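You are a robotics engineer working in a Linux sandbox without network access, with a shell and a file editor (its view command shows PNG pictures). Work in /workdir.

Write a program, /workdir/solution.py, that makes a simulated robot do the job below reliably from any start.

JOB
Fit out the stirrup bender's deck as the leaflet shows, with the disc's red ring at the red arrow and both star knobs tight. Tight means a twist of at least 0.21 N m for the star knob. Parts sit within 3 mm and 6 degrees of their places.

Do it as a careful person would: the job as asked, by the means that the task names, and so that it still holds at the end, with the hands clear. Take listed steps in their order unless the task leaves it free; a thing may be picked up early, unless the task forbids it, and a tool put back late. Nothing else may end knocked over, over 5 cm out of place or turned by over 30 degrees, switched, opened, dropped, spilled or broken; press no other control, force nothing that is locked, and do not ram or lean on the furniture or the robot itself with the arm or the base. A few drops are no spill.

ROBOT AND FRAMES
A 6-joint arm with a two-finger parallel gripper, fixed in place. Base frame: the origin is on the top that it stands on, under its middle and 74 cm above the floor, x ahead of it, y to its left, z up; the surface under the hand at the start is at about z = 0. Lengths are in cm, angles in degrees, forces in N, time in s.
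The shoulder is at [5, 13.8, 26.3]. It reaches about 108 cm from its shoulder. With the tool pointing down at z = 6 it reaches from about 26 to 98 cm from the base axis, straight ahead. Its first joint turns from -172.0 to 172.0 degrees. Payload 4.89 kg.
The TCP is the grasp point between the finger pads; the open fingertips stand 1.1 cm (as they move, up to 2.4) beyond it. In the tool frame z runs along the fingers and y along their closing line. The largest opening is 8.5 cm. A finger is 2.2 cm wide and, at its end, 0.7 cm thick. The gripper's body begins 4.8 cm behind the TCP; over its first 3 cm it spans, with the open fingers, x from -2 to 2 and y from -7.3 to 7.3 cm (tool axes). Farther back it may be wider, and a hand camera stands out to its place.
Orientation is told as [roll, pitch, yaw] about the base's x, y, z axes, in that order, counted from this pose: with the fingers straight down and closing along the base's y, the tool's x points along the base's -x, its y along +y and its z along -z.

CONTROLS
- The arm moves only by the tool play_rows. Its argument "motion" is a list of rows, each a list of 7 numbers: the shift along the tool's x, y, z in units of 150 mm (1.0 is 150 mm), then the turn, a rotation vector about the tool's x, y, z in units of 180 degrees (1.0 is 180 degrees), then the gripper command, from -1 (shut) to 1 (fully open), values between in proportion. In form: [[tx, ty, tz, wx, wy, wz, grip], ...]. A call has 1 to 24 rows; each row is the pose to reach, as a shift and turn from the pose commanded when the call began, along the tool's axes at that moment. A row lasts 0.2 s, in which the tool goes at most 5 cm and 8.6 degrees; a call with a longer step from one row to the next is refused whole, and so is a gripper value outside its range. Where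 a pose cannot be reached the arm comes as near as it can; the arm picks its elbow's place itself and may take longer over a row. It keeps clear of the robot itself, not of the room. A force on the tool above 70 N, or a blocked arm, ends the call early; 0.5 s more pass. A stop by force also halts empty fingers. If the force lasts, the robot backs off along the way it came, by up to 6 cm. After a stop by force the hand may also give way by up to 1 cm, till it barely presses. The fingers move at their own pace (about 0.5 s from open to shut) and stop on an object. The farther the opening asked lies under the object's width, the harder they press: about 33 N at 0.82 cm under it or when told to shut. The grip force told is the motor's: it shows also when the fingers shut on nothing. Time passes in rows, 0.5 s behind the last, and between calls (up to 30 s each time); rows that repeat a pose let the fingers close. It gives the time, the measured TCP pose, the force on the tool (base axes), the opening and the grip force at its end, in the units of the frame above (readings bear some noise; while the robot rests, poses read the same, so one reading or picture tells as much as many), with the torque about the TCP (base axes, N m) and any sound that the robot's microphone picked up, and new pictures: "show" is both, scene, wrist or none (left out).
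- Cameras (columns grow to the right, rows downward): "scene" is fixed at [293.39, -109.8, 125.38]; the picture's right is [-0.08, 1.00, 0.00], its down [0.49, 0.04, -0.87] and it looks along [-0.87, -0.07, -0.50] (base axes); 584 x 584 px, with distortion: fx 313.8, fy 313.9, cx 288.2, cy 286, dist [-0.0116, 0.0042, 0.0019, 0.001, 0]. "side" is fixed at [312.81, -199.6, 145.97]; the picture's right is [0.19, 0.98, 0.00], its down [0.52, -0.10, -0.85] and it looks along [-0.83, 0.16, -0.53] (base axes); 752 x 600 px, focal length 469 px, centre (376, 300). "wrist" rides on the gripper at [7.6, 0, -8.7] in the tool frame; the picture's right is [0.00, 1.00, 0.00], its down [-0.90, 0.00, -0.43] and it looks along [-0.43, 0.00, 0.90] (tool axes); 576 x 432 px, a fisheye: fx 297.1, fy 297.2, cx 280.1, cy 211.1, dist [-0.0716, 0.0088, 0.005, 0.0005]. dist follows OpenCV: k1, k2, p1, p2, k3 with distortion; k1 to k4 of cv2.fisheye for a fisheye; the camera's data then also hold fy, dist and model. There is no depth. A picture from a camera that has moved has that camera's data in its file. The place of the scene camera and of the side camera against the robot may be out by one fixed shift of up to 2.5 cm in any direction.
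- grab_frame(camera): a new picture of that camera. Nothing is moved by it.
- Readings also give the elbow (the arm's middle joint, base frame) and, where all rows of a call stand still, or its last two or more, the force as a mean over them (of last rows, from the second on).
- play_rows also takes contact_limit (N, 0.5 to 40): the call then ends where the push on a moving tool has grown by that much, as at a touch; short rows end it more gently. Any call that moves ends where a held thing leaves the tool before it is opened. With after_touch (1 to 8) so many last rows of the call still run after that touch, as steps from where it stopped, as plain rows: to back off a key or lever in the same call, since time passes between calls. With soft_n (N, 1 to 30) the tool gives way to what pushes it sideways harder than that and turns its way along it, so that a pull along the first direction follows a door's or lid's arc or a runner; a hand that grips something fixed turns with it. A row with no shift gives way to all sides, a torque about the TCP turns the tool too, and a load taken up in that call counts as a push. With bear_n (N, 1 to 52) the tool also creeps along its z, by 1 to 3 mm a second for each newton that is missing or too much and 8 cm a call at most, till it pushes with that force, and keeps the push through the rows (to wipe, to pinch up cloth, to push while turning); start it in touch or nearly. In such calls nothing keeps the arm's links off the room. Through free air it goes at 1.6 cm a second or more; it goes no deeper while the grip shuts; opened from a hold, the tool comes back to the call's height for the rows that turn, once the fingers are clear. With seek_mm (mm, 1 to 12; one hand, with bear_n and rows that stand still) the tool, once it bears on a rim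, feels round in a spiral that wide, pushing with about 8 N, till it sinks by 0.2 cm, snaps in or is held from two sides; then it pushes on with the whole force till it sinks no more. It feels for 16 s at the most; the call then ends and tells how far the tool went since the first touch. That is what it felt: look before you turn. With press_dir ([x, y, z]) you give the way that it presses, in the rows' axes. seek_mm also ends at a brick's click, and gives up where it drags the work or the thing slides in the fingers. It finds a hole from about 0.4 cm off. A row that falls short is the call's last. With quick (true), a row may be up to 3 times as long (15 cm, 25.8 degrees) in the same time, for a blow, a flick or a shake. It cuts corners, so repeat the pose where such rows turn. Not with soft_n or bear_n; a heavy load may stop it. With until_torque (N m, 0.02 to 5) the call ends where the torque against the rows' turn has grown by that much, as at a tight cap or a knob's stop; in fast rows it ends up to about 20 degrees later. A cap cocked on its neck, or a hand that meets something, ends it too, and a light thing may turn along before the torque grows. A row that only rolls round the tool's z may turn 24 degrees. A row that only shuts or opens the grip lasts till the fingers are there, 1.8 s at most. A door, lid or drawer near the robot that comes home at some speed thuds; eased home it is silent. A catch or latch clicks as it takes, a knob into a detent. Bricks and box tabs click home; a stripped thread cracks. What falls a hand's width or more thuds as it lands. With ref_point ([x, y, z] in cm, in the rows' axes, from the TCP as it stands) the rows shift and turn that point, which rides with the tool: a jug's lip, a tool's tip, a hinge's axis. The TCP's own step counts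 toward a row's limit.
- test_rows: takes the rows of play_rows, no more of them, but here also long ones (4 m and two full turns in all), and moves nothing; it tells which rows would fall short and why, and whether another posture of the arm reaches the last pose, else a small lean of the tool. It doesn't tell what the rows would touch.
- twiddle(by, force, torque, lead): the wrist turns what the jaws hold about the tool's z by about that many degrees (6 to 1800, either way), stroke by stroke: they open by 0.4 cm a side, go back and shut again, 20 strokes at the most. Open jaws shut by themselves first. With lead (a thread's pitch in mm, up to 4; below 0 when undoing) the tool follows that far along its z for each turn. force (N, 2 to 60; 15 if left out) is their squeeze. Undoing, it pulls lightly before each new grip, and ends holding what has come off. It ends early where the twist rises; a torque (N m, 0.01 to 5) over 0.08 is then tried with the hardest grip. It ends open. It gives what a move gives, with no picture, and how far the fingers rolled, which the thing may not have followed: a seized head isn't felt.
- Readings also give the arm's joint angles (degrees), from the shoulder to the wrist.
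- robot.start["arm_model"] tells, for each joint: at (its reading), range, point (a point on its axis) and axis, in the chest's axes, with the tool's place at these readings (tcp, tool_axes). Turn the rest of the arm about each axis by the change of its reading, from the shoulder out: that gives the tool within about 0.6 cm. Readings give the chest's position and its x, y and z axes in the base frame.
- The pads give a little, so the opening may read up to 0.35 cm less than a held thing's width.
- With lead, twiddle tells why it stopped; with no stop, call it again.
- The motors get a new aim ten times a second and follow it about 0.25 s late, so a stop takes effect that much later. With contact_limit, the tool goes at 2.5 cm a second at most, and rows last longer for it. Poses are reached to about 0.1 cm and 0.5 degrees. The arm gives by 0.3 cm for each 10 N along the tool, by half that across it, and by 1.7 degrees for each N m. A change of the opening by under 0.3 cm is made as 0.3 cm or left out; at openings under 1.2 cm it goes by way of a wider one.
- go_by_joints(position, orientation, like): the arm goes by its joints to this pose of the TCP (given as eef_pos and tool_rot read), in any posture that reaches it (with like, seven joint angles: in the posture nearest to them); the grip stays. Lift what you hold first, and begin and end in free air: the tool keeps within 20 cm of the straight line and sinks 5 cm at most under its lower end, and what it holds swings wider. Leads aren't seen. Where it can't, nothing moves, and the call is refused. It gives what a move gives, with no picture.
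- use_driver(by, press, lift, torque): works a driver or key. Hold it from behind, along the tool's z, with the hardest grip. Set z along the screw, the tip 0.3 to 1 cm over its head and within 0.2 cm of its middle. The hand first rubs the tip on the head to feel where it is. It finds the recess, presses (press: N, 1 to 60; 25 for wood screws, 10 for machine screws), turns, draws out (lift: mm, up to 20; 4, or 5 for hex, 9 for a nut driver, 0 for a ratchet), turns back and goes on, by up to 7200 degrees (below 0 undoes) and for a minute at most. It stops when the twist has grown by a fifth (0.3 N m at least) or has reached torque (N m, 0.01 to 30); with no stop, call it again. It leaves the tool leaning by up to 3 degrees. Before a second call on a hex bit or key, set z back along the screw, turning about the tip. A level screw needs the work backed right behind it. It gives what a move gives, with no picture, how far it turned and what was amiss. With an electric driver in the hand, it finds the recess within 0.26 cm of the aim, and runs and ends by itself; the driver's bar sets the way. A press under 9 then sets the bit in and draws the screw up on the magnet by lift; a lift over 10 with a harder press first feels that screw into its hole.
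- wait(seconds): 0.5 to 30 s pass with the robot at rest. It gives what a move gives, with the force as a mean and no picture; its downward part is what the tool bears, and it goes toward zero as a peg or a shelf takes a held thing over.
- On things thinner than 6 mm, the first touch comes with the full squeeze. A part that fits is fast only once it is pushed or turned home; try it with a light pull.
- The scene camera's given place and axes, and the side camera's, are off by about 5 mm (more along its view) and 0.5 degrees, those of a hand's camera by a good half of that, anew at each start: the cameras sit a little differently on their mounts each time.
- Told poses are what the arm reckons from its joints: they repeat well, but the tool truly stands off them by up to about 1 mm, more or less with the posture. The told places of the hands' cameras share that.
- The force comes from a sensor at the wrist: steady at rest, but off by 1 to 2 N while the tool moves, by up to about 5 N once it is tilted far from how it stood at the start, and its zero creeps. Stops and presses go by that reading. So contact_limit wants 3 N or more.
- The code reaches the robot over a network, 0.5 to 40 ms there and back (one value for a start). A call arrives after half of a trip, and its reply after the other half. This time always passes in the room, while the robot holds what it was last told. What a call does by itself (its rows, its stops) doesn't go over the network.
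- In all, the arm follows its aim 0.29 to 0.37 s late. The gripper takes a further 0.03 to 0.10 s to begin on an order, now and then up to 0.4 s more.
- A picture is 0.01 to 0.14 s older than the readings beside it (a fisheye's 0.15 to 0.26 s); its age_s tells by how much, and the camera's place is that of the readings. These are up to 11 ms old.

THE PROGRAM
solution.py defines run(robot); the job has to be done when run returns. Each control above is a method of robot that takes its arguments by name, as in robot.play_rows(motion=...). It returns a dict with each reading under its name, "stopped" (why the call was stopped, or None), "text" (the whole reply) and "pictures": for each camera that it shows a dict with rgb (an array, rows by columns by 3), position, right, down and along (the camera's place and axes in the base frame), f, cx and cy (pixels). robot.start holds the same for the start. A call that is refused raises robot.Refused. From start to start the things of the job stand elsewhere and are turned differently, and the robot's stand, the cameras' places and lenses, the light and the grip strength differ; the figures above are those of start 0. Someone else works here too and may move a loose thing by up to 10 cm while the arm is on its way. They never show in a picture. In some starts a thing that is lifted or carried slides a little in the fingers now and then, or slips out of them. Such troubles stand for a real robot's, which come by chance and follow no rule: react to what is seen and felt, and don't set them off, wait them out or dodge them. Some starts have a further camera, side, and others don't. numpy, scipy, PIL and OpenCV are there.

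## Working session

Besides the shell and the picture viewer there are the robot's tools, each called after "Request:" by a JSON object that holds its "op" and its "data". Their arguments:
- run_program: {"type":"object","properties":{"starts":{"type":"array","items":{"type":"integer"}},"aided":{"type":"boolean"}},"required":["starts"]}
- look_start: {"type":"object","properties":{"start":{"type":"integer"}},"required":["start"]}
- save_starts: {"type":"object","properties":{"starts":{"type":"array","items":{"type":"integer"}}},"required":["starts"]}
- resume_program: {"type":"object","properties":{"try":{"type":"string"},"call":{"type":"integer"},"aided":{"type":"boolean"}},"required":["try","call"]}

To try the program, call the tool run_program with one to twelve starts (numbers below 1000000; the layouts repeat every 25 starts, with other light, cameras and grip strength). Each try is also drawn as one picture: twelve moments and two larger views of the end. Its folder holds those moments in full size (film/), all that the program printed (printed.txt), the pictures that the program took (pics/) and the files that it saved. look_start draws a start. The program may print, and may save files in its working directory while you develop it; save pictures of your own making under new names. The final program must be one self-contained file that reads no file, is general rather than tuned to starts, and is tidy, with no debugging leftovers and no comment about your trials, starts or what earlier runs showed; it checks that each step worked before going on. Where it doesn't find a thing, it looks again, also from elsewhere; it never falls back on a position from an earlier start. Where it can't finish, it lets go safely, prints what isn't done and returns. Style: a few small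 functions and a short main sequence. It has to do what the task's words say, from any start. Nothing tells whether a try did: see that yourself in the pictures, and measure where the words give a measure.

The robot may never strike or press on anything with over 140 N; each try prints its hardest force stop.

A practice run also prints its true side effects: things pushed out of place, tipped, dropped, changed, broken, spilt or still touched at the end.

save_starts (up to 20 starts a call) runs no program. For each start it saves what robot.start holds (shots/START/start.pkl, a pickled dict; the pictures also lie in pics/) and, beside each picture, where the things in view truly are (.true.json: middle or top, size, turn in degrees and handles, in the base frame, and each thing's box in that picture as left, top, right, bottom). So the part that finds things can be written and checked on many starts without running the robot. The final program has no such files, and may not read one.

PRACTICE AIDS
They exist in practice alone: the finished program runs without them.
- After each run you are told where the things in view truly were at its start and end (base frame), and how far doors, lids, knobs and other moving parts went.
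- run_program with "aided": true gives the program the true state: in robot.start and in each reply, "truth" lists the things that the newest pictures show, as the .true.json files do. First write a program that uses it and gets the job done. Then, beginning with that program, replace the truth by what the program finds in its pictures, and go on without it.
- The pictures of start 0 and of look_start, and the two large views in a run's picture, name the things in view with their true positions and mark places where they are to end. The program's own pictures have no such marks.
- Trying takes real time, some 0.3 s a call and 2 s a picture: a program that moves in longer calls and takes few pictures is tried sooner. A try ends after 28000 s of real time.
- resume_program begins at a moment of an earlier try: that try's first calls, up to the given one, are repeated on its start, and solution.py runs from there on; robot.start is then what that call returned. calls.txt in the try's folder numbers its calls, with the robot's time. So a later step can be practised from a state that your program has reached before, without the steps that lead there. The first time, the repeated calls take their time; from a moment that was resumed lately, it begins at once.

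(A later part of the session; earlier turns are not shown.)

```bash
cd /workdir && cat dev/a_geo.py dev/b_parts.py dev/c_body.py
```

```text
"""Fits out the stirrup bender's deck, part by part, by the wrist camera and by touch.

Lengths are in cm and angles in degrees. A pose is a 4 x 4 matrix in the base frame. The deck's own
frame has its origin on the bench under the spindle, with the red arrow on its -y side.
"""
from dataclasses import dataclass, field
from functools import cached_property, reduce
from itertools import product

import cv2
import numpy as np
from numpy.linalg import inv, norm
from scipy.spatial.transform import Rotation


# ---------------------------------------------------------------- geometry

def shift(x=0.0, y=0.0, z=0.0):
    pose = np.eye(4)
    pose[:3, 3] = x, y, z
    return pose


def turn(x=0.0, y=0.0, z=0.0):
    pose = np.eye(4)
    pose[:3, :3] = cv2.Rodrigues(np.radians([x, y, z], dtype=float))[0]
    return pose


def nudge(step):
    return shift(*step[:3]) @ turn(*step[3:])


def rotvec(pose):
    return Rotation.from_matrix(pose[:3, :3]).as_rotvec(degrees=True)


def apply(pose, points):
    return np.asarray(points, float) @ pose[:3, :3].T + pose[:3, 3]


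def moved(pose, step):
    """The pose shifted along, and turned in place about, the base axes."""
    return shift(*pose[:3, 3]) @ nudge(step) @ shift(*-pose[:3, 3]) @ pose


def heading(pose):
    return np.degrees(np.arctan2(pose[1, 0], pose[0, 0]))


def lean(pose):
    """The angle between a pose's z axis and the vertical line."""
    return np.degrees(np.arccos(min(1.0, abs(pose[2, 2]))))


def line(start, end, step=2.0):
    """Poses on the straight way from start to end."""
    change = inv(start) @ end
    way = np.r_[change[:3, 3], rotvec(change)]
    count = int(max(norm(way[:3]) / step, norm(way[3:]) / 7)) + 1
    return [start @ nudge(way * k / count) for k in range(1, count + 1)]


DOWN = turn(y=180)


@dataclass
class Solid:
    """An upright box or, if round, a cylinder; half holds half its sizes."""
    pose: np.ndarray
    half: np.ndarray
    round: bool = False
    lobes: float = 0.0
    colour: str = "black"

    def at(self, pose, colour="black"):
        return Solid(pose @ self.pose, self.half, self.round, self.lobes, colour)

    def distance(self, points):
        x, y, z = np.abs((points - self.pose[:3, 3]) @ self.pose[:3, :3]).T
        x, y = (np.sqrt(x * x + y * y), 0) if self.round else (x, y)
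        over = x - self.half[0], y - self.half[1], z - self.half[2]
        return (np.sqrt(sum(np.maximum(d, 0) ** 2 for d in over)) + np.minimum(reduce(np.maximum, over), 0)).T

    @cached_property
    def top(self):
        return self.edges()[:, 2].max()

    def rim(self):
        """Points round the solid's waist, anticlockwise."""
        x, y, _ = self.half
        return circle(x, lobes=self.lobes) if self.round else polygon([(x, y), (-x, y), (-x, -y), (x, -y)])

    def edges(self):
        """Points round the solid's foot and top."""
        return apply(self.pose, np.vstack([self.rim() + (0, 0, z) for z in (-self.half[2], self.half[2])]))


def box(width, length, bottom, top, x=0.0, y=0.0):
    return Solid(shift(x, y, (bottom + top) / 2), np.array([width, length, top - bottom]) / 2)


def rod(diameter, bottom, top, x=0.0, y=0.0, lobes=0.0):
    return Solid(shift(x, y, (bottom + top) / 2), np.array([diameter, diameter, top - bottom]) / 2, True, lobes)


def circle(radius, z=0.0, x=0.0, y=0.0, lobes=0.0):
    angle = np.linspace(0, 2 * np.pi, 12 * int(2 + radius + 4 * lobes), endpoint=False)
    radius = radius - lobes * (1 - np.cos(6 * angle)) / 2
    return np.c_[x + radius * np.cos(angle), y + radius * np.sin(angle), z + 0 * angle]


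def polygon(corners, z=0.0):
    corners = np.c_[corners, np.full(len(corners), z)]
    sides = zip(corners, np.roll(corners, -1, 0))
    return np.vstack([np.linspace(a, b, 7 + int(1.5 * norm(b - a)), endpoint=False) for a, b in sides])


def clearance(points, solids):
    """Each point's distance from the nearest solid."""
    return reduce(np.minimum, (solid.distance(points) for solid in solids))


# ---------------------------------------------------------------- the things of the job

@dataclass(eq=False)
class Kind:
    """A thing's shape, with z up as it is fitted, and how it is held."""
    name: str
    solids: list
    marks: list = field(default_factory=list)  # outlines of holes and paint, seen from above
    colour: str = "black"
    width: float = 0.0  # between the fingers
    grip: float = 0.0  # height of the gripped point
    depth: float = 0.0  # how far the fingertips reach past that point
    repeat: int = 0  # it looks the same after this turn about z; 0 if after any
    tilts: tuple = (0,)  # the turns about y in which it can lie on a flat top
    level: float = 0.0  # the height at which it is laid out


@dataclass(eq=False)
class Thing:
    kind: Kind
    pose: np.ndarray

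    @property
    def solids(self):
        return [solid.at(self.pose, self.kind.colour) for solid in self.kind.solids]

    @property
    def middle(self):
        return apply(self.pose, self.kind.solids[0].pose[:3, 3])

    @property
    def points(self):
        return np.vstack([solid.edges() for solid in self.solids])

    def turned(self, rotation):
        """The thing turned in place about the base axes."""
        return Thing(self.kind, shift(*self.middle) @ rotation @ shift(*-self.middle) @ self.pose)

    def resting(self, level=0.0):
        """The thing raised or lowered until it lies on a level."""
        return Thing(self.kind, shift(z=level - self.points[:, 2].min()) @ self.pose)


SIDES = (-1, 1)
WASHER = Kind("thrust washer", [rod(4.57, 0, 0.36)], [circle(1.07, 0.36)], "brass", 4.6, 0.2, 0.15, level=1.2)
DISC = Kind("bending disc", [rod(9, 0, 1.15), rod(1.6, 1.4, 4.85), rod(2.45, 1.15, 1.4)],
            [circle(0.52, 1.15, x, y) for x, y in ((3.3, 0), (0, 3.3), (-3.3, 0), (0, -3.3))]
            + [circle(1.1, 1.15, 0, -3.3)], "steel", 1.6, 3.6, 1.5, 360, tilts=(0, 135))
BAR = Kind("pin bar", [box(2.2, 14.8, 0, 1.6)],
           [circle(r, 1.6, 0, s * y) for s in SIDES for r, y in ((0.52, 1.1), (0.52, 3.3), (0.43, 6.2))],
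           "black", 2.2, 0.8, 0.55, 180, tilts=(0, 90))
KNOB = Kind("star knob", [rod(3.16, 0.9, 2.2, lobes=0.32), rod(1.7, 0, 0.9)], [circle(0.41, 2.2)],
            "black", 3.2, 1.55, 0.9, 60, tilts=(0, 52, 90, 180))
FEED_ROLLER = Kind("feed roller", [rod(1.97, -3.95, 3.95), rod(0.72, -5.3, 5.3)], [], "steel", 2.0, 0, 0.75,
                   tilts=(90,), level=0.8)
PEG = Kind("stop peg", [rod(1.4, 1.5, 4.2), rod(0.75, 0, 1.5)], [], "red", 1.4, 3.0, 1.1, tilts=(0, 90, 180))
SLEEVE = Kind("centre sleeve", [rod(2.97, 0, 2.55)], [circle(0.85, 2.55)], "brass", 3.0, 1.3, 0.9, tilts=(0, 90))
PIN = Kind("collar pin", [rod(0.95, 0, 4.6), rod(1.5, 1.1, 1.3)], [circle(0.38, 4.7)], "steel", 0.95, 3.2, 1.2,
           tilts=(0, 94))
PIN_ROLLER = Kind("pin roller", [rod(2.17, 0, 2.55)], [circle(0.53, 2.55)], "blue", 2.2, 1.3, 0.9, tilts=(0, 90))

WASHER_REST = Kind("washer rest", [box(2.4, 7.6, 0, 1.2)], colour="wood", repeat=180)
ROLLER_REST = Kind("roller rest", [box(10.4, 9, 0, 0.5), box(1, 9, 0, 2, -4.7), box(1, 9, 0, 2, 4.7)],
                   colour="wood", repeat=180)
HOLDER = Kind("pin holder", [box(14.4, 3.6, 0, 1.6)], [circle(0.52, 1.6, x) for x in (-5, 0, 5)], "wood", repeat=180)

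DECK_TOP = 3.0
DECK = Kind("deck", [box(20, 17, 0, DECK_TOP)],
            [circle(0.41, DECK_TOP, x, y) for x, y in ((-3.1, 5.6), (0, 6.4), (3.1, 5.6))]
            + [polygon([(0, -5.1), (-0.77, -6.6), (0.77, -6.6)], DECK_TOP + 0.02)], "brass")
FITTINGS = Kind("spindle, studs, brackets and feet", [rod(1.95, 3, 4.3)] + [
    solid for x, y in product(SIDES, SIDES) for solid in (
        rod(0.75, 3, 5.2 + 0.2 * y, 7.6 * x, 6.2 * y), box(5.4, 0.7, 0, 3.1, 12.7 * x, 4.65 * y),
        box(3.5, 0.7, 3.1, 4.5, 13.7 * x, 4.65 * y), box(2.6, 2.2, 0, 0.9, 4.3 * x, 9.6 * y))])
BOUNDS = Kind("wall behind the bench, and the next bench", [box(400, 40, 0, 200, 0, 66), box(40, 400, 0, 40, -100)])
LEAFLET_SLANT = 27
LEAFLET = Kind("leaflet", [box(42, 0.1, 0, 29.7).at(turn(x=-LEAFLET_SLANT))], repeat=360)
LEAFLET_MARGIN = Kind("leaflet's lower margin", [box(42, 1.5, 0, 1)], colour="paper", repeat=180)
LEAFLET_PROP = Kind("leaflet's prop", [box(42, 1.4, 0, 0.8), box(42, 19, 0, 2.5, 0, 10.2),
                                       box(42, 13, 2.5, 12, 0, 13), box(42, 7, 12, 22, 0, 15)])
MAST = rod(6, 10, 110, -9, -16)
STAND = [box(27, 34.5, 7.5, 10, 1, -4.75), rod(20, 0, 7.5), rod(15, 10, 33, 6), MAST]
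STAND_BERTH = [box(29.3, 36.8, 6.35, 11, 1, -4.75), rod(22.4, 0, 7.5), rod(19.5, 10, 34, 6)]  # the arm keeps out

STOCK = {DISC: 1, BAR: 2, FEED_ROLLER: 2, WASHER: 1, SLEEVE: 1, KNOB: 2, PEG: 1, PIN_ROLLER: 2,
         HOLDER: 1, ROLLER_REST: 1, WASHER_REST: 1, PIN: 2}


# ---------------------------------------------------------------- the robot's build

SHOULDER = np.array([6.0, 0.0, 26.3])
UPPER_ARM, FOREARM, WRIST_SIDE, WRIST_LINK, HAND_LENGTH = 42.5, 39.22, 13.4, 10.0, 24.2
JOINT_LOW, JOINT_HIGH = np.array([[-165, -90, 12, -60, 20, -172], [165, 108, 158, 265, 160, 172]])
RAISED = np.array([0, -5, 105, 100, 90, 0])  # joint angles that hold the hand close in and over the leaflet's height
WIDE = 8.5
CAMERA = shift(7.6, 0, -8.7) @ turn(y=-25.5) @ turn(z=90)


def bearing(points):
    """The direction of points as seen from the first joint's axis."""
    return np.degrees(np.arctan2(points[..., 1], points[..., 0] - SHOULDER[0]))


def joints_for(tool):
    """The six joint angles that give a tool pose with the elbow up; None if it is out of reach."""
    along = tool[:3, 2]
    wrist = tool[:3, 3] - HAND_LENGTH * along - SHOULDER
    with np.errstate(invalid="ignore", divide="ignore"):
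        pan = np.arctan2(wrist[1], wrist[0]) - np.arcsin(WRIST_SIDE / norm(wrist[:2]))
        back = turn(z=-np.degrees(pan))[:3, :3]
        (x, y, z), wrist = (back @ tool[:3, :3]).T, back @ wrist
        pitch = np.arctan2(-z[0], -z[2])
        link = np.array([np.cos(pitch), 0, -np.sin(pitch)])
        out, _, up = wrist - WRIST_LINK * link
        elbow = np.arccos((out ** 2 + up ** 2 - UPPER_ARM ** 2 - FOREARM ** 2) / (2 * UPPER_ARM * FOREARM))
        lift = np.arctan2(out, up) - np.arctan2(FOREARM * np.sin(elbow), UPPER_ARM + FOREARM * np.cos(elbow))
        joints = np.degrees([pan, lift, elbow, lift + elbow - pitch, np.arccos(z[1]), np.arctan2(y @ link, -x @ link)])
    return joints if np.all((JOINT_LOW < joints) & (joints < JOINT_HIGH)) else None


def links_at(joints):
    """The poses of upper arm, forearm and tool."""
    pan, lift, elbow, pitch, sway, roll = joints
    upper = shift(*SHOULDER) @ turn(z=pan) @ turn(y=lift)
    fore = upper @ shift(z=UPPER_ARM) @ turn(y=elbow)
    wrist = fore @ shift(0, WRIST_SIDE, FOREARM) @ turn(y=-pitch) @ shift(WRIST_LINK)
    return upper, fore, wrist @ turn(x=90 - sway) @ shift(z=-HAND_LENGTH) @ turn(z=-roll) @ DOWN


def tip_reach(gap):
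    """How far the fingertips stand beyond the TCP at an opening."""
    return np.sqrt(5.715 ** 2 - (gap / 2 - 0.62) ** 2) - 3.3


def hand_blocks(gap):
    """The fingers and the gripper's body as convex clouds of points in the tool frame."""
    y, z = gap / 2, tip_reach(gap)
    sections = [((1.1, y, y + 0.7, z), (1.1, y, y + 0.8, z - 1.8)),
                ((1.1, y, y + 1.3, z - 1.8), (1.1, y, y + 1.5, z - 3.7)),
                ((1.4, y, y + 2.2, z - 3.7), (2.0, y / 2, 5.9 + y / 3, -6.3)),
                ((2.0, 0, 3.0, -5.8), (3.8, 0, 6.0, -8.0))]
    return [np.array([(x, side * across, along) for half, inner, outer, along in np.linspace(*ends, 4)
                      for x in np.linspace(-half, half, 4) for across in np.linspace(inner, outer, 3)])
            for ends in sections for side in SIDES]


def arm_solids(joints):
    """Shoulder, upper arm and forearm."""
    upper, fore, _ = links_at(joints)
    return [rod(14, -21, 7).at(upper @ turn(x=90)), rod(12, -7, UPPER_ARM + 6, 0, 13.8).at(upper),
            rod(10, -6, FOREARM - 8).at(fore)]


def room_with(joints, points, solids):
    """The least distance of the arm, and of points that ride on the tool, from the solids."""
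    upper, fore, tool = links_at(joints)
    upper_arm = apply(upper, np.linspace((0, 13.8, 0), (0, 13.8, UPPER_ARM), 9))
    forearm = apply(fore, np.linspace((0, 0, 0), (0, 0, FOREARM), 9))
    balls = np.vstack([apply(tool, [(7.8, 0, -10), (0, -3.5, -6.5), (0, 3.5, -6.5)]),  # camera and knuckles
                       apply(tool, np.linspace((0, 0, -11), (0, 0, -26), 4)),
                       apply(fore, [(0, WRIST_SIDE, FOREARM)]), forearm[5:]])
    radii = np.r_[3.5, 2.4, 2.4, [5] * 4, [6.5] * 5]
    meets_itself = (rod(14, -7, UPPER_ARM, 0, 13.8).at(upper).distance(balls) < radii).any()
    if meets_itself or MAST.distance(np.vstack([upper_arm, forearm])).min() < 7.2:
        return -np.inf
    distance = clearance(np.vstack([balls, apply(tool, points)]), solids + STAND_BERTH)
    distance[:len(radii)] = np.minimum(distance[:len(radii)], balls[:, 2]) - radii
    return distance.min()


def room_at(tool, points, solids):
    joints = joints_for(tool)
    return -np.inf if joints is None else room_with(joints, points, solids)
```

```bash
cd /workdir && cat dev/d_see.py dev/e_find.py
```

```text
# ---------------------------------------------------------------- measuring in pictures

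COLOURS = {"bench": lambda light, red, blue: (abs(light) < 0.5) & (abs(red) < 0.1) & (abs(blue) < 0.06),
           "brass": lambda light, red, blue: (red > 0.15) & (red < 0.7) & (blue < np.clip(1.5 * light, 0, 0.4) - 0.45),
           "wood": lambda light, red, blue: (abs(red - 0.45) < 0.15) & (abs(blue + 0.35) < 0.15),
           "steel": lambda light, red, blue: (light > -1) & (abs(red - 0.22) < 0.15) & (abs(blue + 0.06) < 0.14),
           "paper": lambda light, red, blue: (light > -0.2) & (abs(red - 0.28) < 0.1) & (abs(blue) < 0.1),
           "black": lambda light, red, blue: (light < 1.7 * red - 0.65) & (red < 0.4) & (abs(blue) < 0.12),
           "red": lambda light, red, blue: (red > 0.7) & (blue > -0.5),
           "blue": lambda light, red, blue: (red < 0.3) & (blue > 0.2)}


class View:
    """A wrist picture with the camera's pose and a mask of what the hand and the screens leave visible."""

    def __init__(self, reply, mount, screens=()):
        self.reply, self.lens = reply, reply["pictures"]["wrist"]
        self.image = cv2.GaussianBlur(np.ascontiguousarray(self.lens["rgb"], np.uint8), (0, 0), 0.6)
        told = shift(*self.lens["position"])
        told[:3, :3] = np.transpose([self.lens[axis] for axis in ("right", "down", "along")])
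        self.pose = told @ mount
        self.open = np.zeros(self.image.shape[:2], np.uint8)
        cv2.circle(self.open, (int(self.lens["cx"]), int(self.lens["cy"])), int(0.99 * self.lens["f"]), 1, -1)
        for block in hand_blocks(reply["finger_gap"]):
            hull = cv2.convexHull(np.int32(self.pixels(apply(inv(CAMERA @ mount), block))))
            cv2.fillConvexPoly(self.open, hull, 0)
        self.open = cv2.erode(self.open * (1 - self.shade(screens)), np.ones((5, 5)), borderValue=0)

    def pixels(self, points):
        """Where points given in the camera's frame appear."""
        lens = self.lens
        off_axis = np.hypot(points[..., 0], points[..., 1]) + 1e-9
        angle = np.arctan2(off_axis, points[..., 2])
        bent = angle * np.polyval([*lens["dist"][::-1], 1], np.minimum(angle, 1.4) ** 2)
        return points[..., :2] * (bent / off_axis)[..., None] * (lens["f"], lens["fy"]) + (lens["cx"], lens["cy"])

    def project(self, points):
        return self.pixels(apply(inv(self.pose), points))

    @cached_property
    def colours(self):
        """A bit for each of the COLOURS, told by log lightness, redness and blueness against the bench's."""
        red, green, blue = np.moveaxis(np.log(self.image + np.float32(8)), 2, 0)
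        bench = (self.open > 0) & (green > 4.3) & (red < green - 0.12) & (abs(blue - green) < 0.12)
        tints = [tint - np.median(tint[bench] if bench.any() else tint) for tint in (green, red - green, blue - green)]
        return np.packbits([test(*tints) for test in COLOURS.values()], axis=0, bitorder="little")[0]

    def mask(self, colour):
        return (self.colours >> list(COLOURS).index(colour)) & 1

    def shade(self, solids):
        """A mask of where the solids appear."""
        shade = np.zeros_like(self.open)
        for solid in solids:
            rings = np.linspace(*np.split(apply(inv(self.pose), solid.edges()), 2), 2 + int(solid.half[2] / 3))
            for points in map(np.vstack, zip(rings, rings[1:])):
                if (points[:, 2] > 0).sum() > 2:
                    cv2.fillConvexPoly(shade, cv2.convexHull(np.int32(self.pixels(points[points[:, 2] > 0]))), 1)
        return shade

    def plain(self, mask):
        """The part of a mask in which the picture has the colour that prevails there."""
        weight = np.float32(mask) + 1e-3
        mean = cv2.blur(self.image * weight[..., None], (91, 91)) / cv2.blur(weight, (91, 91))[..., None]
        usual = cv2.medianBlur(np.where(mask[..., None], self.image, np.uint8(mean)), 91)
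        return mask * (norm(np.float32(self.image) - usual, axis=2) < 28)


def sample(image, pixels):
    grid = np.float32(pixels).reshape(len(pixels), -1, 2)
    return np.float32(cv2.remap(image, grid, None, cv2.INTER_LINEAR)).reshape(pixels.shape[:-1] + image.shape[2:])


def outline(kind, eye):
    """Points on the edges that face an eye, and the edges' directions, in the thing's frame."""
    def directions(loop):
        return np.roll(loop, -1, 0) - np.roll(loop, 1, 0)

    edges = [(mark, directions(mark)) for mark in kind.marks if eye[2] - mark[0, 2] > 0.3 * norm(eye)]
    for solid in kind.solids:
        rim, up = apply(solid.pose, solid.rim()), solid.pose[:3, 2] * solid.half[2]
        along = directions(rim)
        facing = (np.cross(along, up) * (eye - rim)).sum(1)
        for end in (up, -up):
            seen = (facing > 0) | ((eye - rim - end) @ end > 0)
            edges.append((rim[seen] + end, along[seen]))
        for k in np.flatnonzero(facing * np.roll(facing, 1) < 0):
            foot = rim[k - int(abs(facing[k - 1]) < abs(facing[k]))]
            count = min(20, int(8 * norm(np.cross(up, eye - foot)) / norm(eye - foot)))
            edges.append((np.linspace(foot - 0.9 * up, foot + 0.9 * up, count), np.tile(up, (count, 1))))
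    points, along = (np.vstack(column) for column in zip(*edges))
    return points, along / norm(along, axis=1, keepdims=True)


def in_sight(view, points, solids):
    """Which points are hidden neither by the hand nor by the solids."""
    rays = view.pose[:3, 3] - points
    rays /= norm(rays, axis=1, keepdims=True)
    steps = points[:, None] + rays[:, None] * np.geomspace(0.15, 12, 24)[:, None]
    near = [solid for solid in solids if solid.distance(steps[:, ::4]).min() < 3]
    free = clearance(steps, near).min(1) > -0.04 if near else True
    return free & (sample(view.open, view.project(points)) > 0.99)


class Trace:
    """A thing's visible edges in one view."""

    def __init__(self, view, thing, others):
        points, along = outline(thing.kind, apply(inv(thing.pose), view.pose[:3, 3]))
        cores = [Solid(s.pose, s.half - (s.lobes, s.lobes, 0), s.round) for s in thing.solids]
        seen = in_sight(view, apply(thing.pose, points), cores + list(others))
        self.view, self.points, self.along = view, points[seen], along[seen]
        self.gleams = thing.kind.colour == "steel" and lean(thing.pose) > 45

    def pixels(self, to_camera):
        return self.view.pixels(apply(to_camera, self.points))

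    def across(self, to_camera, reach, rough=False):
        """The edges' normals in the picture, offsets along them, and the contrast at each offset.

        On a thing that gleams the border of its colour counts too, and in a rough search nothing else does.
        """
        pixels = self.pixels(to_camera)
        along = self.view.pixels(apply(to_camera, self.points + 0.01 * self.along)) - pixels
        along /= norm(along, axis=1, keepdims=True) + 1e-12
        normals, offsets = along[:, ::-1] * (1, -1), np.arange(-reach, reach + 0.1, 0.25)
        spots = pixels[:, None] + normals[:, None] * offsets[:, None]
        over, lengthwise = (norm(sample(self.view.image, spots + way[:, None])
                                 - sample(self.view.image, spots - way[:, None]), axis=2) for way in (normals, along))
        contrast = np.maximum(over - 0.7 * lengthwise, 0)
        if self.gleams:
            border = abs(cv2.filter2D(sample(20 * self.view.mask("steel"), spots), -1, np.sign([range(-8, 9)]) / 8))
            contrast = border if rough else border + contrast
        return normals, offsets, contrast


def slopes(trace, to_camera, values, normals):
    """How fast each edge point moves along its normal with each of the values."""
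    here = trace.pixels(to_camera(values, trace.view))
    return np.transpose([((trace.pixels(to_camera(values + step, trace.view)) - here) * normals).sum(1) / 1e-3
                         for step in 1e-3 * np.eye(len(values))])


def snap(traces, to_camera, spread, reaches=(3, 2, 1.5, 1.5)):
    """The values (each about 0 +- spread) that lay the traces on the pictures' edges, and the share that fits."""
    values, share = np.zeros(len(spread)), 0.0
    for reach in reaches:
        rows, misses, weights = [], [], []
        for trace in traces:
            normals, offsets, contrast = trace.across(to_camera(values, trace.view), reach)
            best = contrast.max(1)
            crest = np.maximum(contrast - 0.85 * best[:, None], 1e-9)
            inside = np.maximum(contrast[:, 0], contrast[:, -1]) < best
            rows.append(slopes(trace, to_camera, values, normals))
            misses.append(crest @ offsets / crest.sum(1))
            weights.append(inside * best ** 2 / (best ** 2 + 12 ** 2))
        rows, misses, weights = np.vstack(rows), np.concatenate(misses), np.concatenate(weights)
        step, prior = np.zeros(len(spread)), 1 / np.square(spread)
        for _ in range(5):
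            trust = weights / (1 + ((misses - rows @ step) / (0.35 * reach)) ** 2)
            step = np.linalg.solve(rows.T * trust @ rows + np.diag(prior), rows.T * trust @ misses - prior * values)
        values, share = values + step, np.mean(weights * (np.abs(misses - rows @ step) < 1))
    return values, share


def sweep(traces, to_camera, ranges, count=13):
    """The values on a grid within the ranges at which the traces meet the most contrast."""
    grid = np.array(list(product(*(np.linspace(-r, r, count) if r else [0] for r in ranges))))
    total, zero = np.zeros(len(grid)), np.zeros(len(ranges))
    for trace in traces:
        normals, offsets, contrast = trace.across(to_camera(zero, trace.view), 25, rough=True)
        spots = np.searchsorted(offsets[:-1], slopes(trace, to_camera, zero, normals) @ grid.T)
        total += np.take_along_axis(contrast / (contrast + 20), spots, 1).sum(0)
    return grid[total.argmax()]


def traces_of(thing, views, others=()):
    return [trace for trace in (Trace(view, thing, others) for view in views) if len(trace.points) >= 12]


ON_LEVEL = (1, 1, 0.01, 0.02, 0.02, 5)
ANYHOW = (1, 1, 0.5, 8, 8, 8)
IN_HAND = (0.07, 0.05, 0.3, 0.2, 2.5, 0.2)
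UNMOVED = (0.07, 0.07, 0.05, 0.3, 0.3, 0.2)


def measure(thing, views, others=(), within=0.6, spread=ON_LEVEL, frame=None):
    """The thing as the views show it near its assumed pose, and the share of its edges that they show.

    The spread tells how far it may be shifted along, and turned about, the axes of the frame.
    """
    def stepped(step):
        return frame @ nudge(step) @ inv(frame) @ thing.pose

    def to_camera(step, view):
        return inv(view.pose) @ stepped(step)

    frame = shift(*thing.middle) if frame is None else frame
    upright_round = not thing.kind.repeat and lean(thing.pose) < 5
    swing = 0 if upright_round else min(30, 75 * within / max(thing.kind.solids[0].half))
    share = 0.0
    for coarse in (True, False) if within else (False,):
        traces = traces_of(thing, views, others)
        if not traces:
            return thing, 0.0
        if coarse:
            step = sweep(traces, to_camera, (within, within, 0, 0, 0, swing))
        else:
            step, share = snap(traces, to_camera, spread)
        thing = Thing(thing.kind, stepped(step))
    return thing, share


def best_of(fits):
    return max(fits, key=lambda fit: fit[1])


def plan_grid(frame, half_x, half_y, z, cell):
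    """Points on a level grid round a frame's origin; rows run along its y."""
    x, y = np.meshgrid(np.arange(-half_x, half_x, cell), np.arange(-half_y, half_y, cell))
    return apply(frame, np.dstack([x, y, z + 0 * x]))


def shows_arrow(view, deck):
    points = apply(deck.pose, [(x, -6.1, DECK_TOP) for x in (0, -2, 2)])
    red, green, _ = sample(view.image, view.project(points)).T + 1
    return red[0] / green[0] > 1.08 * max(red[1:] / green[1:])


def spot_deck(view):
    """The deck as one view shows it: a yellow rectangle of its size with its holes and arrow; or None."""
    grid, found = plan_grid(shift(*view.pose[:2, 3]), 60, 60, DECK_TOP, 0.25), []
    red, green, blue = np.moveaxis(sample(view.image, view.project(grid)), 2, 0)
    for paleness in (0.6, 0.8, 1.1):  # glare can bleach it white
        yellow = np.uint8((red > 110) & (green > 0.55 * red) & (red > 0.9 * green) & (blue < paleness * green))
        yellow = cv2.morphologyEx(yellow, cv2.MORPH_OPEN, np.ones((15, 15)))
        for contour in cv2.findContours(yellow, cv2.RETR_LIST, cv2.CHAIN_APPROX_SIMPLE)[0]:
            (column, row), sides, angle = cv2.minAreaRect(contour)
            for quarter in range(4) if 280 < cv2.contourArea(contour) / 16 < 460 and max(sides) / 4 < 25 else []:
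                guess = shift(*grid[int(row), int(column), :2]) @ turn(z=angle + 90 * quarter)
                found.append(measure(measure(Thing(DECK, guess), [view], within=1.8)[0], [view]))
    found = [(deck, share) for deck, share in found if share > 0.4 and shows_arrow(view, deck)]
    return best_of(found)[0] if found else None


def calibrate(deck, views):
    """The deck, the share of its edges that fit, and how the camera sits on its mount, from views all round it."""
    def to_camera(values, view):
        return inv(view.pose @ nudge(values[6:])) @ moved(deck.pose, values[:6])

    deck = Thing(DECK, shift(*deck.pose[:2, 3]) @ turn(z=heading(deck.pose)))
    spread = (1, 1, 0.02, 0.03, 0.03, 3, 0.3, 0.3, 0.3, 0.4, 0.4, 0.4)
    values, share = snap(traces_of(deck, views, Thing(FITTINGS, deck.pose).solids), to_camera, spread,
                         (14, 10, 7, 5, 3, 2, 1.5, 1.5))
    return Thing(DECK, moved(deck.pose, values[:6])), share, nudge(values[6:])


# ---------------------------------------------------------------- searching

MESH = 0.25
LEVELS = (0, 0.5, 1.5, DECK_TOP, 4.5)  # of the bench and of the tops of the things on it


class Signs:
    """Where the views show a colour that none of the known solids accounts for."""

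    def __init__(self, views, colour, others=()):
        self.views, self.layers = views, []
        similar = [solid for solid in others if solid.colour == colour or {solid.colour, colour} == {"steel", "black"}]
        backdrops = [solid for solid in similar if max(solid.half) > 4 and 2.9 < solid.top < 5]
        for view in views:
            mask, explained = view.mask(colour), cv2.dilate(view.shade(similar), np.ones((5, 5)))
            for solid in backdrops:  # on deck, disc or bar of like colour a thing shows by its other shade
                face = np.uint8(view.shade([solid]) > view.shade([other for other in others if other.top > solid.top]))
                face = cv2.erode(face, np.ones((3, 3))) * view.open
                if face.any():
                    mask, explained = mask * (1 - view.plain(face)), explained * (1 - face)
            percent = view.open * np.where(mask, 100 - 100 * explained, 100 - 70 * view.shade(others))
            self.layers.append(np.dstack([mask * percent, percent]))

    def on(self, grid):
        """For each point of a grid, the share of the views that show the colour there; steep views count most."""
        coarse = cv2.resize(grid, None, fx=0.25, fy=0.25, interpolation=cv2.INTER_AREA)
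        yes, votes = np.zeros(grid.shape[:2]), 50
        for view, layers in zip(self.views, self.layers):
            way = coarse - view.pose[:3, 3]
            pixels, steepness = (cv2.resize(np.float32(values), grid.shape[1::-1])
                                 for values in (view.project(coarse), (abs(way[..., 2]) / norm(way, axis=2)) ** 3))
            shown, weight = cv2.split(sample(layers, pixels))
            yes, votes = yes + shown * steepness, votes + weight * steepness
        return np.float32(yes / votes)


def nearest(views, point, count=4):
    """The views that show a point from closest by."""
    seeing = [view for view in views if sample(view.open, view.project(point[None]))[0] > 0.99]
    return sorted(seeing, key=lambda view: norm((view.pose[:3, 3] - point) * (1, 1, 0.6)))[:count]


class Area:
    """A stretch of the bench and the views that show it."""

    def __init__(self, views, frame, half_x, half_y):
        self.views, self.frame, self.grid = views, frame, plan_grid(frame, half_x, half_y, 0, MESH)
        self.bare = np.uint8(Signs(views, "bench").on(self.grid) > 0.5)
        self.bench = np.zeros_like(self.bare)
        cv2.fillConvexPoly(self.bench, cv2.convexHull(cv2.findNonZero(cv2.erode(self.bare, np.ones((13, 13))))), 1)

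    def bare_spots(self):
        """Points with bare bench all round them."""
        wide = cv2.erode(cv2.medianBlur(self.bare, 9), np.ones((41, 41)), borderValue=0)
        return list(self.grid[::8, ::8][wide[::8, ::8] > 0])

    def likely_places(self, kind, signs, tilt, level, others, count, fallen=False):
        """Where a thing's cross-section, in any of its turns, best matches the map of its colour."""
        turns = range(0, 180, 6) if tilt or kind.repeat == 180 else [0]
        shapes = [Thing(kind, self.frame @ turn(z=angle) @ turn(y=tilt)).resting(level) for angle in turns]
        height = min(shapes[0].middle[2], level + 2.4)
        grid = self.grid + (0, 0, height)
        free = np.minimum(clearance(grid, others), clearance(self.grid + (0, 0, level + 0.35), others)) > 0.15
        tops = [solid for solid in others if abs(solid.top - level) < 0.6]
        borne = clearance(self.grid + (0, 0, level), tops) < 1.5 if fallen and level else True
        rises = (-1.1, 0, 1.1, 2.1) if kind is PIN and not tilt else (0,)
        section = np.mean([signs.on(grid + (0, 0, rise)) for rise in rises], 0) * free
        reach = np.ceil(norm((shapes[0].points - shapes[0].middle)[:, :2], axis=1).max() + 1)
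        best, which = np.zeros_like(section), np.zeros(section.shape, int)
        for k, shape in enumerate(shapes):
            patch = plan_grid(shift(*shape.middle[:2]) @ turn(z=heading(self.frame)), reach, reach, height, MESH)
            gap = clearance(patch, shape.solids)
            inside, outside = gap < 0, (gap > 0.3) & (gap < 0.9)
            if kind is KNOB and tilt == 180:
                inside &= norm(patch - shape.middle, axis=2) > 1  # its boss is of brass
            match = cv2.filter2D(section, -1, np.float32(inside / inside.sum() - outside / outside.sum()))
            which[match > best], best = k, np.maximum(best, match * self.bench * free * borne)
        for _ in range(count):
            peak = np.unravel_index(best.argmax(), best.shape)
            if best[peak] > 0.15:
                shape = shapes[which[peak]]
                guess = Thing(kind, shift(*(grid[peak] - shape.middle)[:2]) @ shape.pose)
                yield guess, best[peak]
                best[clearance(grid, guess.solids) < 0.6] = 0

    def find(self, kind, others, fallen=False):
        """The thing of a kind that the views show best, or None. A fallen one may lie anyhow and on anything."""
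        tilts, levels = (kind.tilts, {kind.level, *LEVELS}) if fallen else (kind.tilts[:1], [kind.level])
        signs, found = Signs(self.views, kind.colour, others), []
        for tilt, level in product(tilts, levels):
            count = 7 if level == DECK_TOP or kind is PIN and not level else 3
            for guess, match in self.likely_places(kind, signs, tilt, level, others, count, fallen):
                views = nearest(self.views, guess.middle)
                for way in ways_round(guess, views):
                    rough, _ = best_of(measure(way, views, others, within) for within in (0.3, 1.0))
                    found.append((*measure(rough, views, others, 0.3), match))
        found.sort(key=merit, reverse=True)
        for thing, share, match in found[:3] if fallen else []:
            leaning, better = measure_leaning(thing, nearest(self.views, thing.middle, 5), others)
            if better > share + 0.1:
                found.append((leaning, better - 0.1, match))
        found = [(thing, share, match) for thing, share, match in found
                 if share > np.clip(0.19 / match, 0.28, 0.5) and has_room(thing, others)]
        return max(found, key=merit)[0] if found else None


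def has_room(thing, others):
    return clearance(thing.middle, others) > min(thing.kind.solids[0].half) / 2 and thing.points[:, 2].min() > -0.3


def merit(finding):
    _, share, match = finding
    return share * np.sqrt(match)


def ways_round(thing, views):
    """The poses of a thing that are easily taken for each other."""
    if thing.kind is BAR:
        return [Thing(BAR, thing.pose @ shift(y=along)) for along in (0, -2.2, 2.2)]
    if thing.kind is DISC and thing.pose[2, 2] > 0:
        face = plan_grid(np.eye(4), 4.5, 4.5, 1.15, MESH)
        red = Signs(views, "red").on(apply(thing.pose, face)) * (norm(face, axis=2) < 4.5)
        x, y, _ = np.tensordot(red, face)
        return [Thing(DISC, thing.pose @ turn(z=np.degrees(np.arctan2(y, x)) + 90))]
    if thing.kind in (SLEEVE, PIN_ROLLER) and lean(thing.pose) > 45:
        return [thing.turned(turn(z=angle)) for angle in range(-60, 91, 30)]
    lopsided = thing.kind in (DISC, KNOB, PEG, PIN) and lean(thing.pose) > 5
    return [thing.turned(turn(z=angle)) for angle in (0, 180)[:1 + lopsided]]


def measure_leaning(thing, views, others):
    """The best fit of a thing that may lean on something."""
    size, foot = norm(thing.points - thing.middle, axis=1).max(), thing.points[:, 2].min()
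    starts = [thing.turned(turn(z=way) @ turn(x=tilt * min(1, 4.5 / size)) @ turn(z=-way)).resting(foot)
              for way, tilt in zip(range(0, 360, 12), (12, 24, 36) * 10)] + [thing]
    for within in (min(1.2, size / 3), 0.6, 0):
        fits = sorted((measure(start, views, others, within, ANYHOW) for start in starts), key=lambda fit: -fit[1])
        starts = [fitted for fitted, _ in fits[:3]]
    return fits[0]
```

```bash
cd /workdir && cat dev/f_arm.py dev/h_cell.py
```

```text
# ---------------------------------------------------------------- moving

class Trouble(Exception):
    """A step did not go as planned."""


def joints_of(reply):
    return np.delete(reply["joint angles"], 2)


class Arm:
    """Moves the tool through poses and keeps the latest readings."""

    def __init__(self, robot):
        self.robot, self.reply, self.opening = robot, robot.start, WIDE
        self.aim = self.pose  # the pose last commanded, from which rows count

    @property
    def pose(self):
        roll, pitch, yaw = self.reply["tool_rot"]
        return shift(*self.reply["eef_pos"]) @ turn(z=yaw) @ turn(y=pitch) @ turn(x=roll) @ DOWN

    @property
    def joints(self):
        return joints_of(self.reply)

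    @property
    def gap(self):
        return self.reply["finger_gap"]

    def rows(self, path):
        changes = inv(self.aim) @ np.array(path)
        return [np.r_[c[:3, 3] / 15, rotvec(c) / 180, 2 * self.opening / WIDE - 1].tolist() for c in changes]

    def can_follow(self, path):
        """Asks the robot whether it reaches all poses of a path."""
        path = [path[k] for k in np.unique(np.linspace(0, len(path) - 1, 24).astype(int))]
        rows = np.array(self.rows(path))
        for before, row in zip(rows, rows[1:]):
            if norm(row[3:6] - before[3:6]) > 1:
                row[3:6] *= 1 - 2 / norm(row[3:6])
        return "fall short" not in self.robot.test_rows(motion=rows.tolist())["text"]

    def play(self, path, **options):
        """Goes along the poses; tells whether it got to their end."""
        for first in range(0, len(path), 20):
            stretch = path[first:first + 20]
            travelled = norm(stretch[-1][:3, 3] - self.aim[:3, 3])
            self.reply = self.robot.play_rows(motion=self.rows(stretch), **options)
            if self.reply["stopped"] or "out of reach" in self.reply["text"] or "bear_n" in options:
                self.aim = self.pose
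                return False
            error = inv(stretch[-1]) @ self.pose
            self.aim = stretch[-1] @ nudge(0.25 * (travelled > 4) * np.r_[error[:3, 3], rotvec(error)])
        return True

    def follow(self, path, **options):
        if not self.play(path, **options):
            raise Trouble(self.reply["stopped"] or "a pose was out of reach")

    def go(self, goal, step=2.0, **options):
        self.follow(line(self.aim, goal, step), **options)

    def open_to(self, opening):
        if self.opening != min(opening, WIDE):
            self.opening = min(opening, WIDE)
            self.play([self.aim] * 2)

    def twiddle(self, **options):
        self.reply = self.robot.twiddle(**options)
        self.aim, self.opening = self.pose, self.gap

    def snapshot(self):
        self.play([self.aim], show="wrist")
        return self.reply


def joint_path(start, end):
    """Joint angles from start to end, eased in and out, in steps that one row can take."""
    count = 2
    while True:
        ease = (1 - np.cos(np.linspace(0, np.pi, count + 1))) / 4 + np.linspace(0, 0.5, count + 1)
        path = start + np.outer(ease, end - start)
        tools = np.array([links_at(joints)[2] for joints in path])
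        excess = max(max(norm(step[:3, 3]) / 4, norm(rotvec(step)) / 8) for step in inv(tools[:-1]) @ tools[1:])
        if excess <= 1:
            return path[1:]
        count = int(count * excess) + 1


def joint_paths(start, end, detours):
    """The direct path between two postures, then ever wider detours by way of the raised posture."""
    yield joint_path(start, end)
    chance = np.random.default_rng(0)
    for width in range(detours):
        share, rise = chance.uniform(0, 0.5), min(1, chance.uniform(0.05, 0.15 + width / 10))
        vias = start + np.outer((share, 1 - share), end - start)
        vias += (RAISED - vias) * (0, rise, rise, rise, rise, 0) + chance.normal(0, width / 6, 6)
        yield np.vstack([joint_path(*leg) for leg in zip((start, *vias), (*vias, end))])


# ---------------------------------------------------------------- the work cell

HEADROOM = 5.6  # over every loose part


class Cell:
    """The arm together with what is known of the bench."""

    def __init__(self, robot):
        self.arm, self.mount = Arm(robot), np.eye(4)
        self.deck = None
        self.last_known = None  # the part that was handled last, as it was then
        self.held, self.width = None, 0.0  # the held part, in the tool frame, and its width between the fingers
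        self.fixed, self.loose, self.screens, self.spots = [], [], STAND[:3], []

    def solids(self, but=None):
        return STAND + [solid for thing in self.fixed + self.loose if thing is not but for solid in thing.solids]

    def missing(self):
        kinds = [thing.kind for thing in self.fixed + self.loose]
        return [kind for kind, count in STOCK.items() for _ in range(count - kinds.count(kind))]

    def holding(self):
        return self.held is not None and abs(self.arm.gap - self.width) < 0.45

    def load(self):
        """Points on the hand and on what it holds, in the tool frame."""
        return np.vstack(hand_blocks(self.arm.gap) + ([self.held.points] if self.held else []))

    def route(self, goal, detours=60):
        """A path through free air to a tool pose, or None."""
        points, solids = self.load(), self.solids() + [box(400, 400, -50, HEADROOM - 1)]
        first, last = max(room_with(self.arm.joints, points, solids), -2), room_at(goal, points, solids)
        for postures in joint_paths(self.arm.joints, joints_for(goal), detours) if last > 0 else []:
            gain = 0.1 * np.arange(len(postures)) - 0.3
            needs = np.minimum(np.minimum(first + gain, last + gain[::-1]), 1.5)
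            if all(room_with(joints, points, solids) >= need for joints, need in zip(postures, needs)):
                path = [links_at(joints)[2] for joints in postures]
                if self.arm.can_follow(path):
                    return path
        return None

    def travel(self, goal):
        path = self.route(goal)
        if path is None:
            raise Trouble("there is no free way")
        self.arm.follow(path)

    def view_of(self, reply):
        return View(reply, self.mount, self.screens + arm_solids(joints_of(reply)))

    def look(self):
        return self.view_of(self.arm.snapshot())

    def look_down_on(self, point, distance):
        """A view of a point from as nearly straight above as the arm can get; None if it cannot get near."""
        points, solids, start = self.load(), self.solids(), self.arm.joints
        for slant, way in [(0, 0), *product((15, 30, 45, 55), range(0, 360, 45))]:
            over = shift(*point) @ turn(z=bearing(point) + way) @ turn(y=slant) @ shift(z=distance * (1 + slant / 200))
            if clearance(np.linspace(point, over[:3, 3], 30)[4:], self.screens).min() < 1:
                continue
            tools = [over @ turn(z=yaw) @ DOWN @ shift(*-CAMERA[:3, 3]) for yaw in range(0, 360, 20)]
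            tools = [tool for tool in tools if room_at(tool, points, solids) > 1.5]
            for tool in sorted(tools, key=lambda tool: abs(joints_for(tool)[5] - start[5] / 2))[:3]:
                path = self.route(tool, 15)
                if path:
                    self.arm.follow(path)
                    return self.look()
        return None

    def look_over(self, points, distance):
        self.arm.open_to(WIDE)
        return [view for view in (self.look_down_on(point, distance) for point in points) if view]

    def look_round(self, point):
        return self.look_over(apply(shift(*point[:2]), [(0, 0, 0), (9, 0, 0), (0, 9, 0), (-9, 0, 0), (0, -9, 0)]), 26)

    def round_deck(self, places):
        return [apply(self.deck.pose, (x, y, 0)) for x, y in places]


def find_deck(cell):
    """Rises over everything on the bench and looks round until the deck is seen."""
    arm = cell.arm
    deck = spot_deck(cell.look())
    arm.go(shift(z=max(0.0, 34 - arm.pose[2, 3])) @ arm.pose)
    for height, way in product((34, 50), (10, -35, -70, 45, -105, 80)):
        if deck:
            break
        path = cell.route(shift(SHOULDER[0]) @ turn(z=way) @ shift(43, 0, height) @ DOWN, 0)
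        if path:
            arm.follow(path)
            deck = spot_deck(cell.look())
    if not deck:
        raise Trouble("the deck is not in sight")
    return deck


def measure_deck(cell, deck):
    """Looks at the deck from all sides, which fixes its pose and the camera's mount."""
    cell.fixed = [Thing(kind, deck.pose) for kind in (DECK, FITTINGS, BOUNDS)]
    stations = [(0, 0, 34, 0), (0, 5, 30, 90), (0, 0, 13, 170), (-7, 0, 14, 90), (7, 0, 14, 90),
                (7, 0, 11, 0), (0, 0, 13, -80), (0, 0, 13, -140)]
    views = []
    for x, y, z, yaw in stations:
        path = cell.route(deck.pose @ shift(x, y, z) @ turn(z=yaw) @ DOWN, 0)
        if path:
            cell.arm.follow(path)
            views.append(cell.look())
    if len(views) < 4:
        raise Trouble("the deck is out of reach")
    cell.deck, share, cell.mount = best_of(calibrate(deck.turned(turn(z=way)), views) for way in (0, 180))
    if share < 0.6:
        raise Trouble("the deck could not be measured")
    cell.fixed = [Thing(thing.kind, cell.deck.pose) for thing in cell.fixed]
    return views


def spot_leaflet(area, others):
    """The leaflet, told by its white lower margin, by where the paper ends and by its outline; or None."""
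    signs, fits, across = Signs(area.views, "paper", others), [], abs(np.arange(-24, 24, MESH))
    ends = np.sign(21 - across) * (across > 18) / (6 / MESH)
    for (margin, _), way in product(area.likely_places(LEAFLET_MARGIN, signs, 0, 0, others, 2), (0, 180)):
        foot = margin.pose @ turn(z=way) @ shift(y=-0.8)
        paper = signs.on(plan_grid(foot @ turn(x=90 - LEAFLET_SLANT) @ shift(y=6), 48, 6, 0, MESH)).mean(0)
        match = np.correlate(paper, ends, "valid")
        guess = Thing(LEAFLET, foot @ shift(match.argmax() * MESH - 24))
        fits.append((*measure(measure(guess, area.views, within=1.2)[0], area.views), max(0.0, match.max())))
    return max(fits, key=merit)[0] if fits and max(map(merit, fits)) > 0.2 else None


def find_leaflet(cell, views):
    """Finds the leaflet, the one tall thing to keep clear of, from above its height."""
    for places in ([(-14, 16), (14, 16)], [(30, 20), (0, 22), (-30, 20), (0, -15)]):
        views = [cell.view_of(view.reply) for view in views] + cell.look_over(cell.round_deck(places), 41)
        leaflet = spot_leaflet(Area(views, cell.deck.pose, 50, 42), cell.solids())
        if leaflet:
            cell.fixed += [leaflet, Thing(LEAFLET_PROP, leaflet.pose)]
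            cell.screens += leaflet.solids
            return [cell.view_of(view.reply) for view in views]
    raise Trouble("the leaflet is not in sight")


ROUNDS = ([(20, 14), (38, 12), (38, -12), (20, -15), (0, -17), (-20, -12), (-40, -6), (-42, 16), (-22, 14), (0, 15)],
          [(14, 0), (30, 24), (46, 0), (30, -20), (10, -22), (-12, -22), (-30, 2), (-52, 4), (-34, 26), (-14, 6)])
UNDER_STAND = np.array([(-8, 9, 0), (0, 11, 0), (8, 8, 0), (11, 0, 0), (10, -6, 0), (9, -13, 0), (0, -16, 0)], float)


def recheck(cell, views):
    """Measures anew the loose things that the views look down on, and forgets those that are gone."""
    for thing in list(cell.loose):
        close = nearest(views, thing.middle)
        if any(norm((view.pose[:3, 3] - thing.middle)[:2]) < 16 for view in close):
            seen, share = measure(thing, close, cell.solids(but=thing))
            thing.pose = seen.pose
            if share < 0.33:
                cell.loose.remove(thing)


def take_stock(cell, area, fallen):
    if fallen:
        recheck(cell, area.views)
    for kind in cell.missing():
        thing = area.find(kind, cell.solids(), fallen and bool(kind.width))
        if thing:
            cell.loose.append(thing)


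def survey(cell, views=(), fallen=False):
    """Looks over the whole bench for the things that are not accounted for, and notes its bare spots."""
    for points in [*map(cell.round_deck, ROUNDS), UNDER_STAND]:
        views = [*views, *cell.look_over(points, 32)]
        area = Area(views, cell.deck.pose @ shift(y=5), 62, 40)
        take_stock(cell, area, fallen)
        cell.spots = area.bare_spots()
        if not cell.missing():
            return


def search_near(cell, part):
    """Looks round the place where a part was for what has moved or dropped there, then over the whole bench."""
    views = cell.look_round(part.middle)
    if views:
        take_stock(cell, Area(views, shift(*part.middle[:2]), 24, 24), fallen=True)
    if part.kind in cell.missing() and clearance(part.points, cell.solids()).min() < 0.5:
        leaning, share = measure_leaning(part, views, cell.solids())
        if share > 0.45:
            cell.loose.append(leaning)
    if part.kind in cell.missing():
        survey(cell, views, fallen=True)
```

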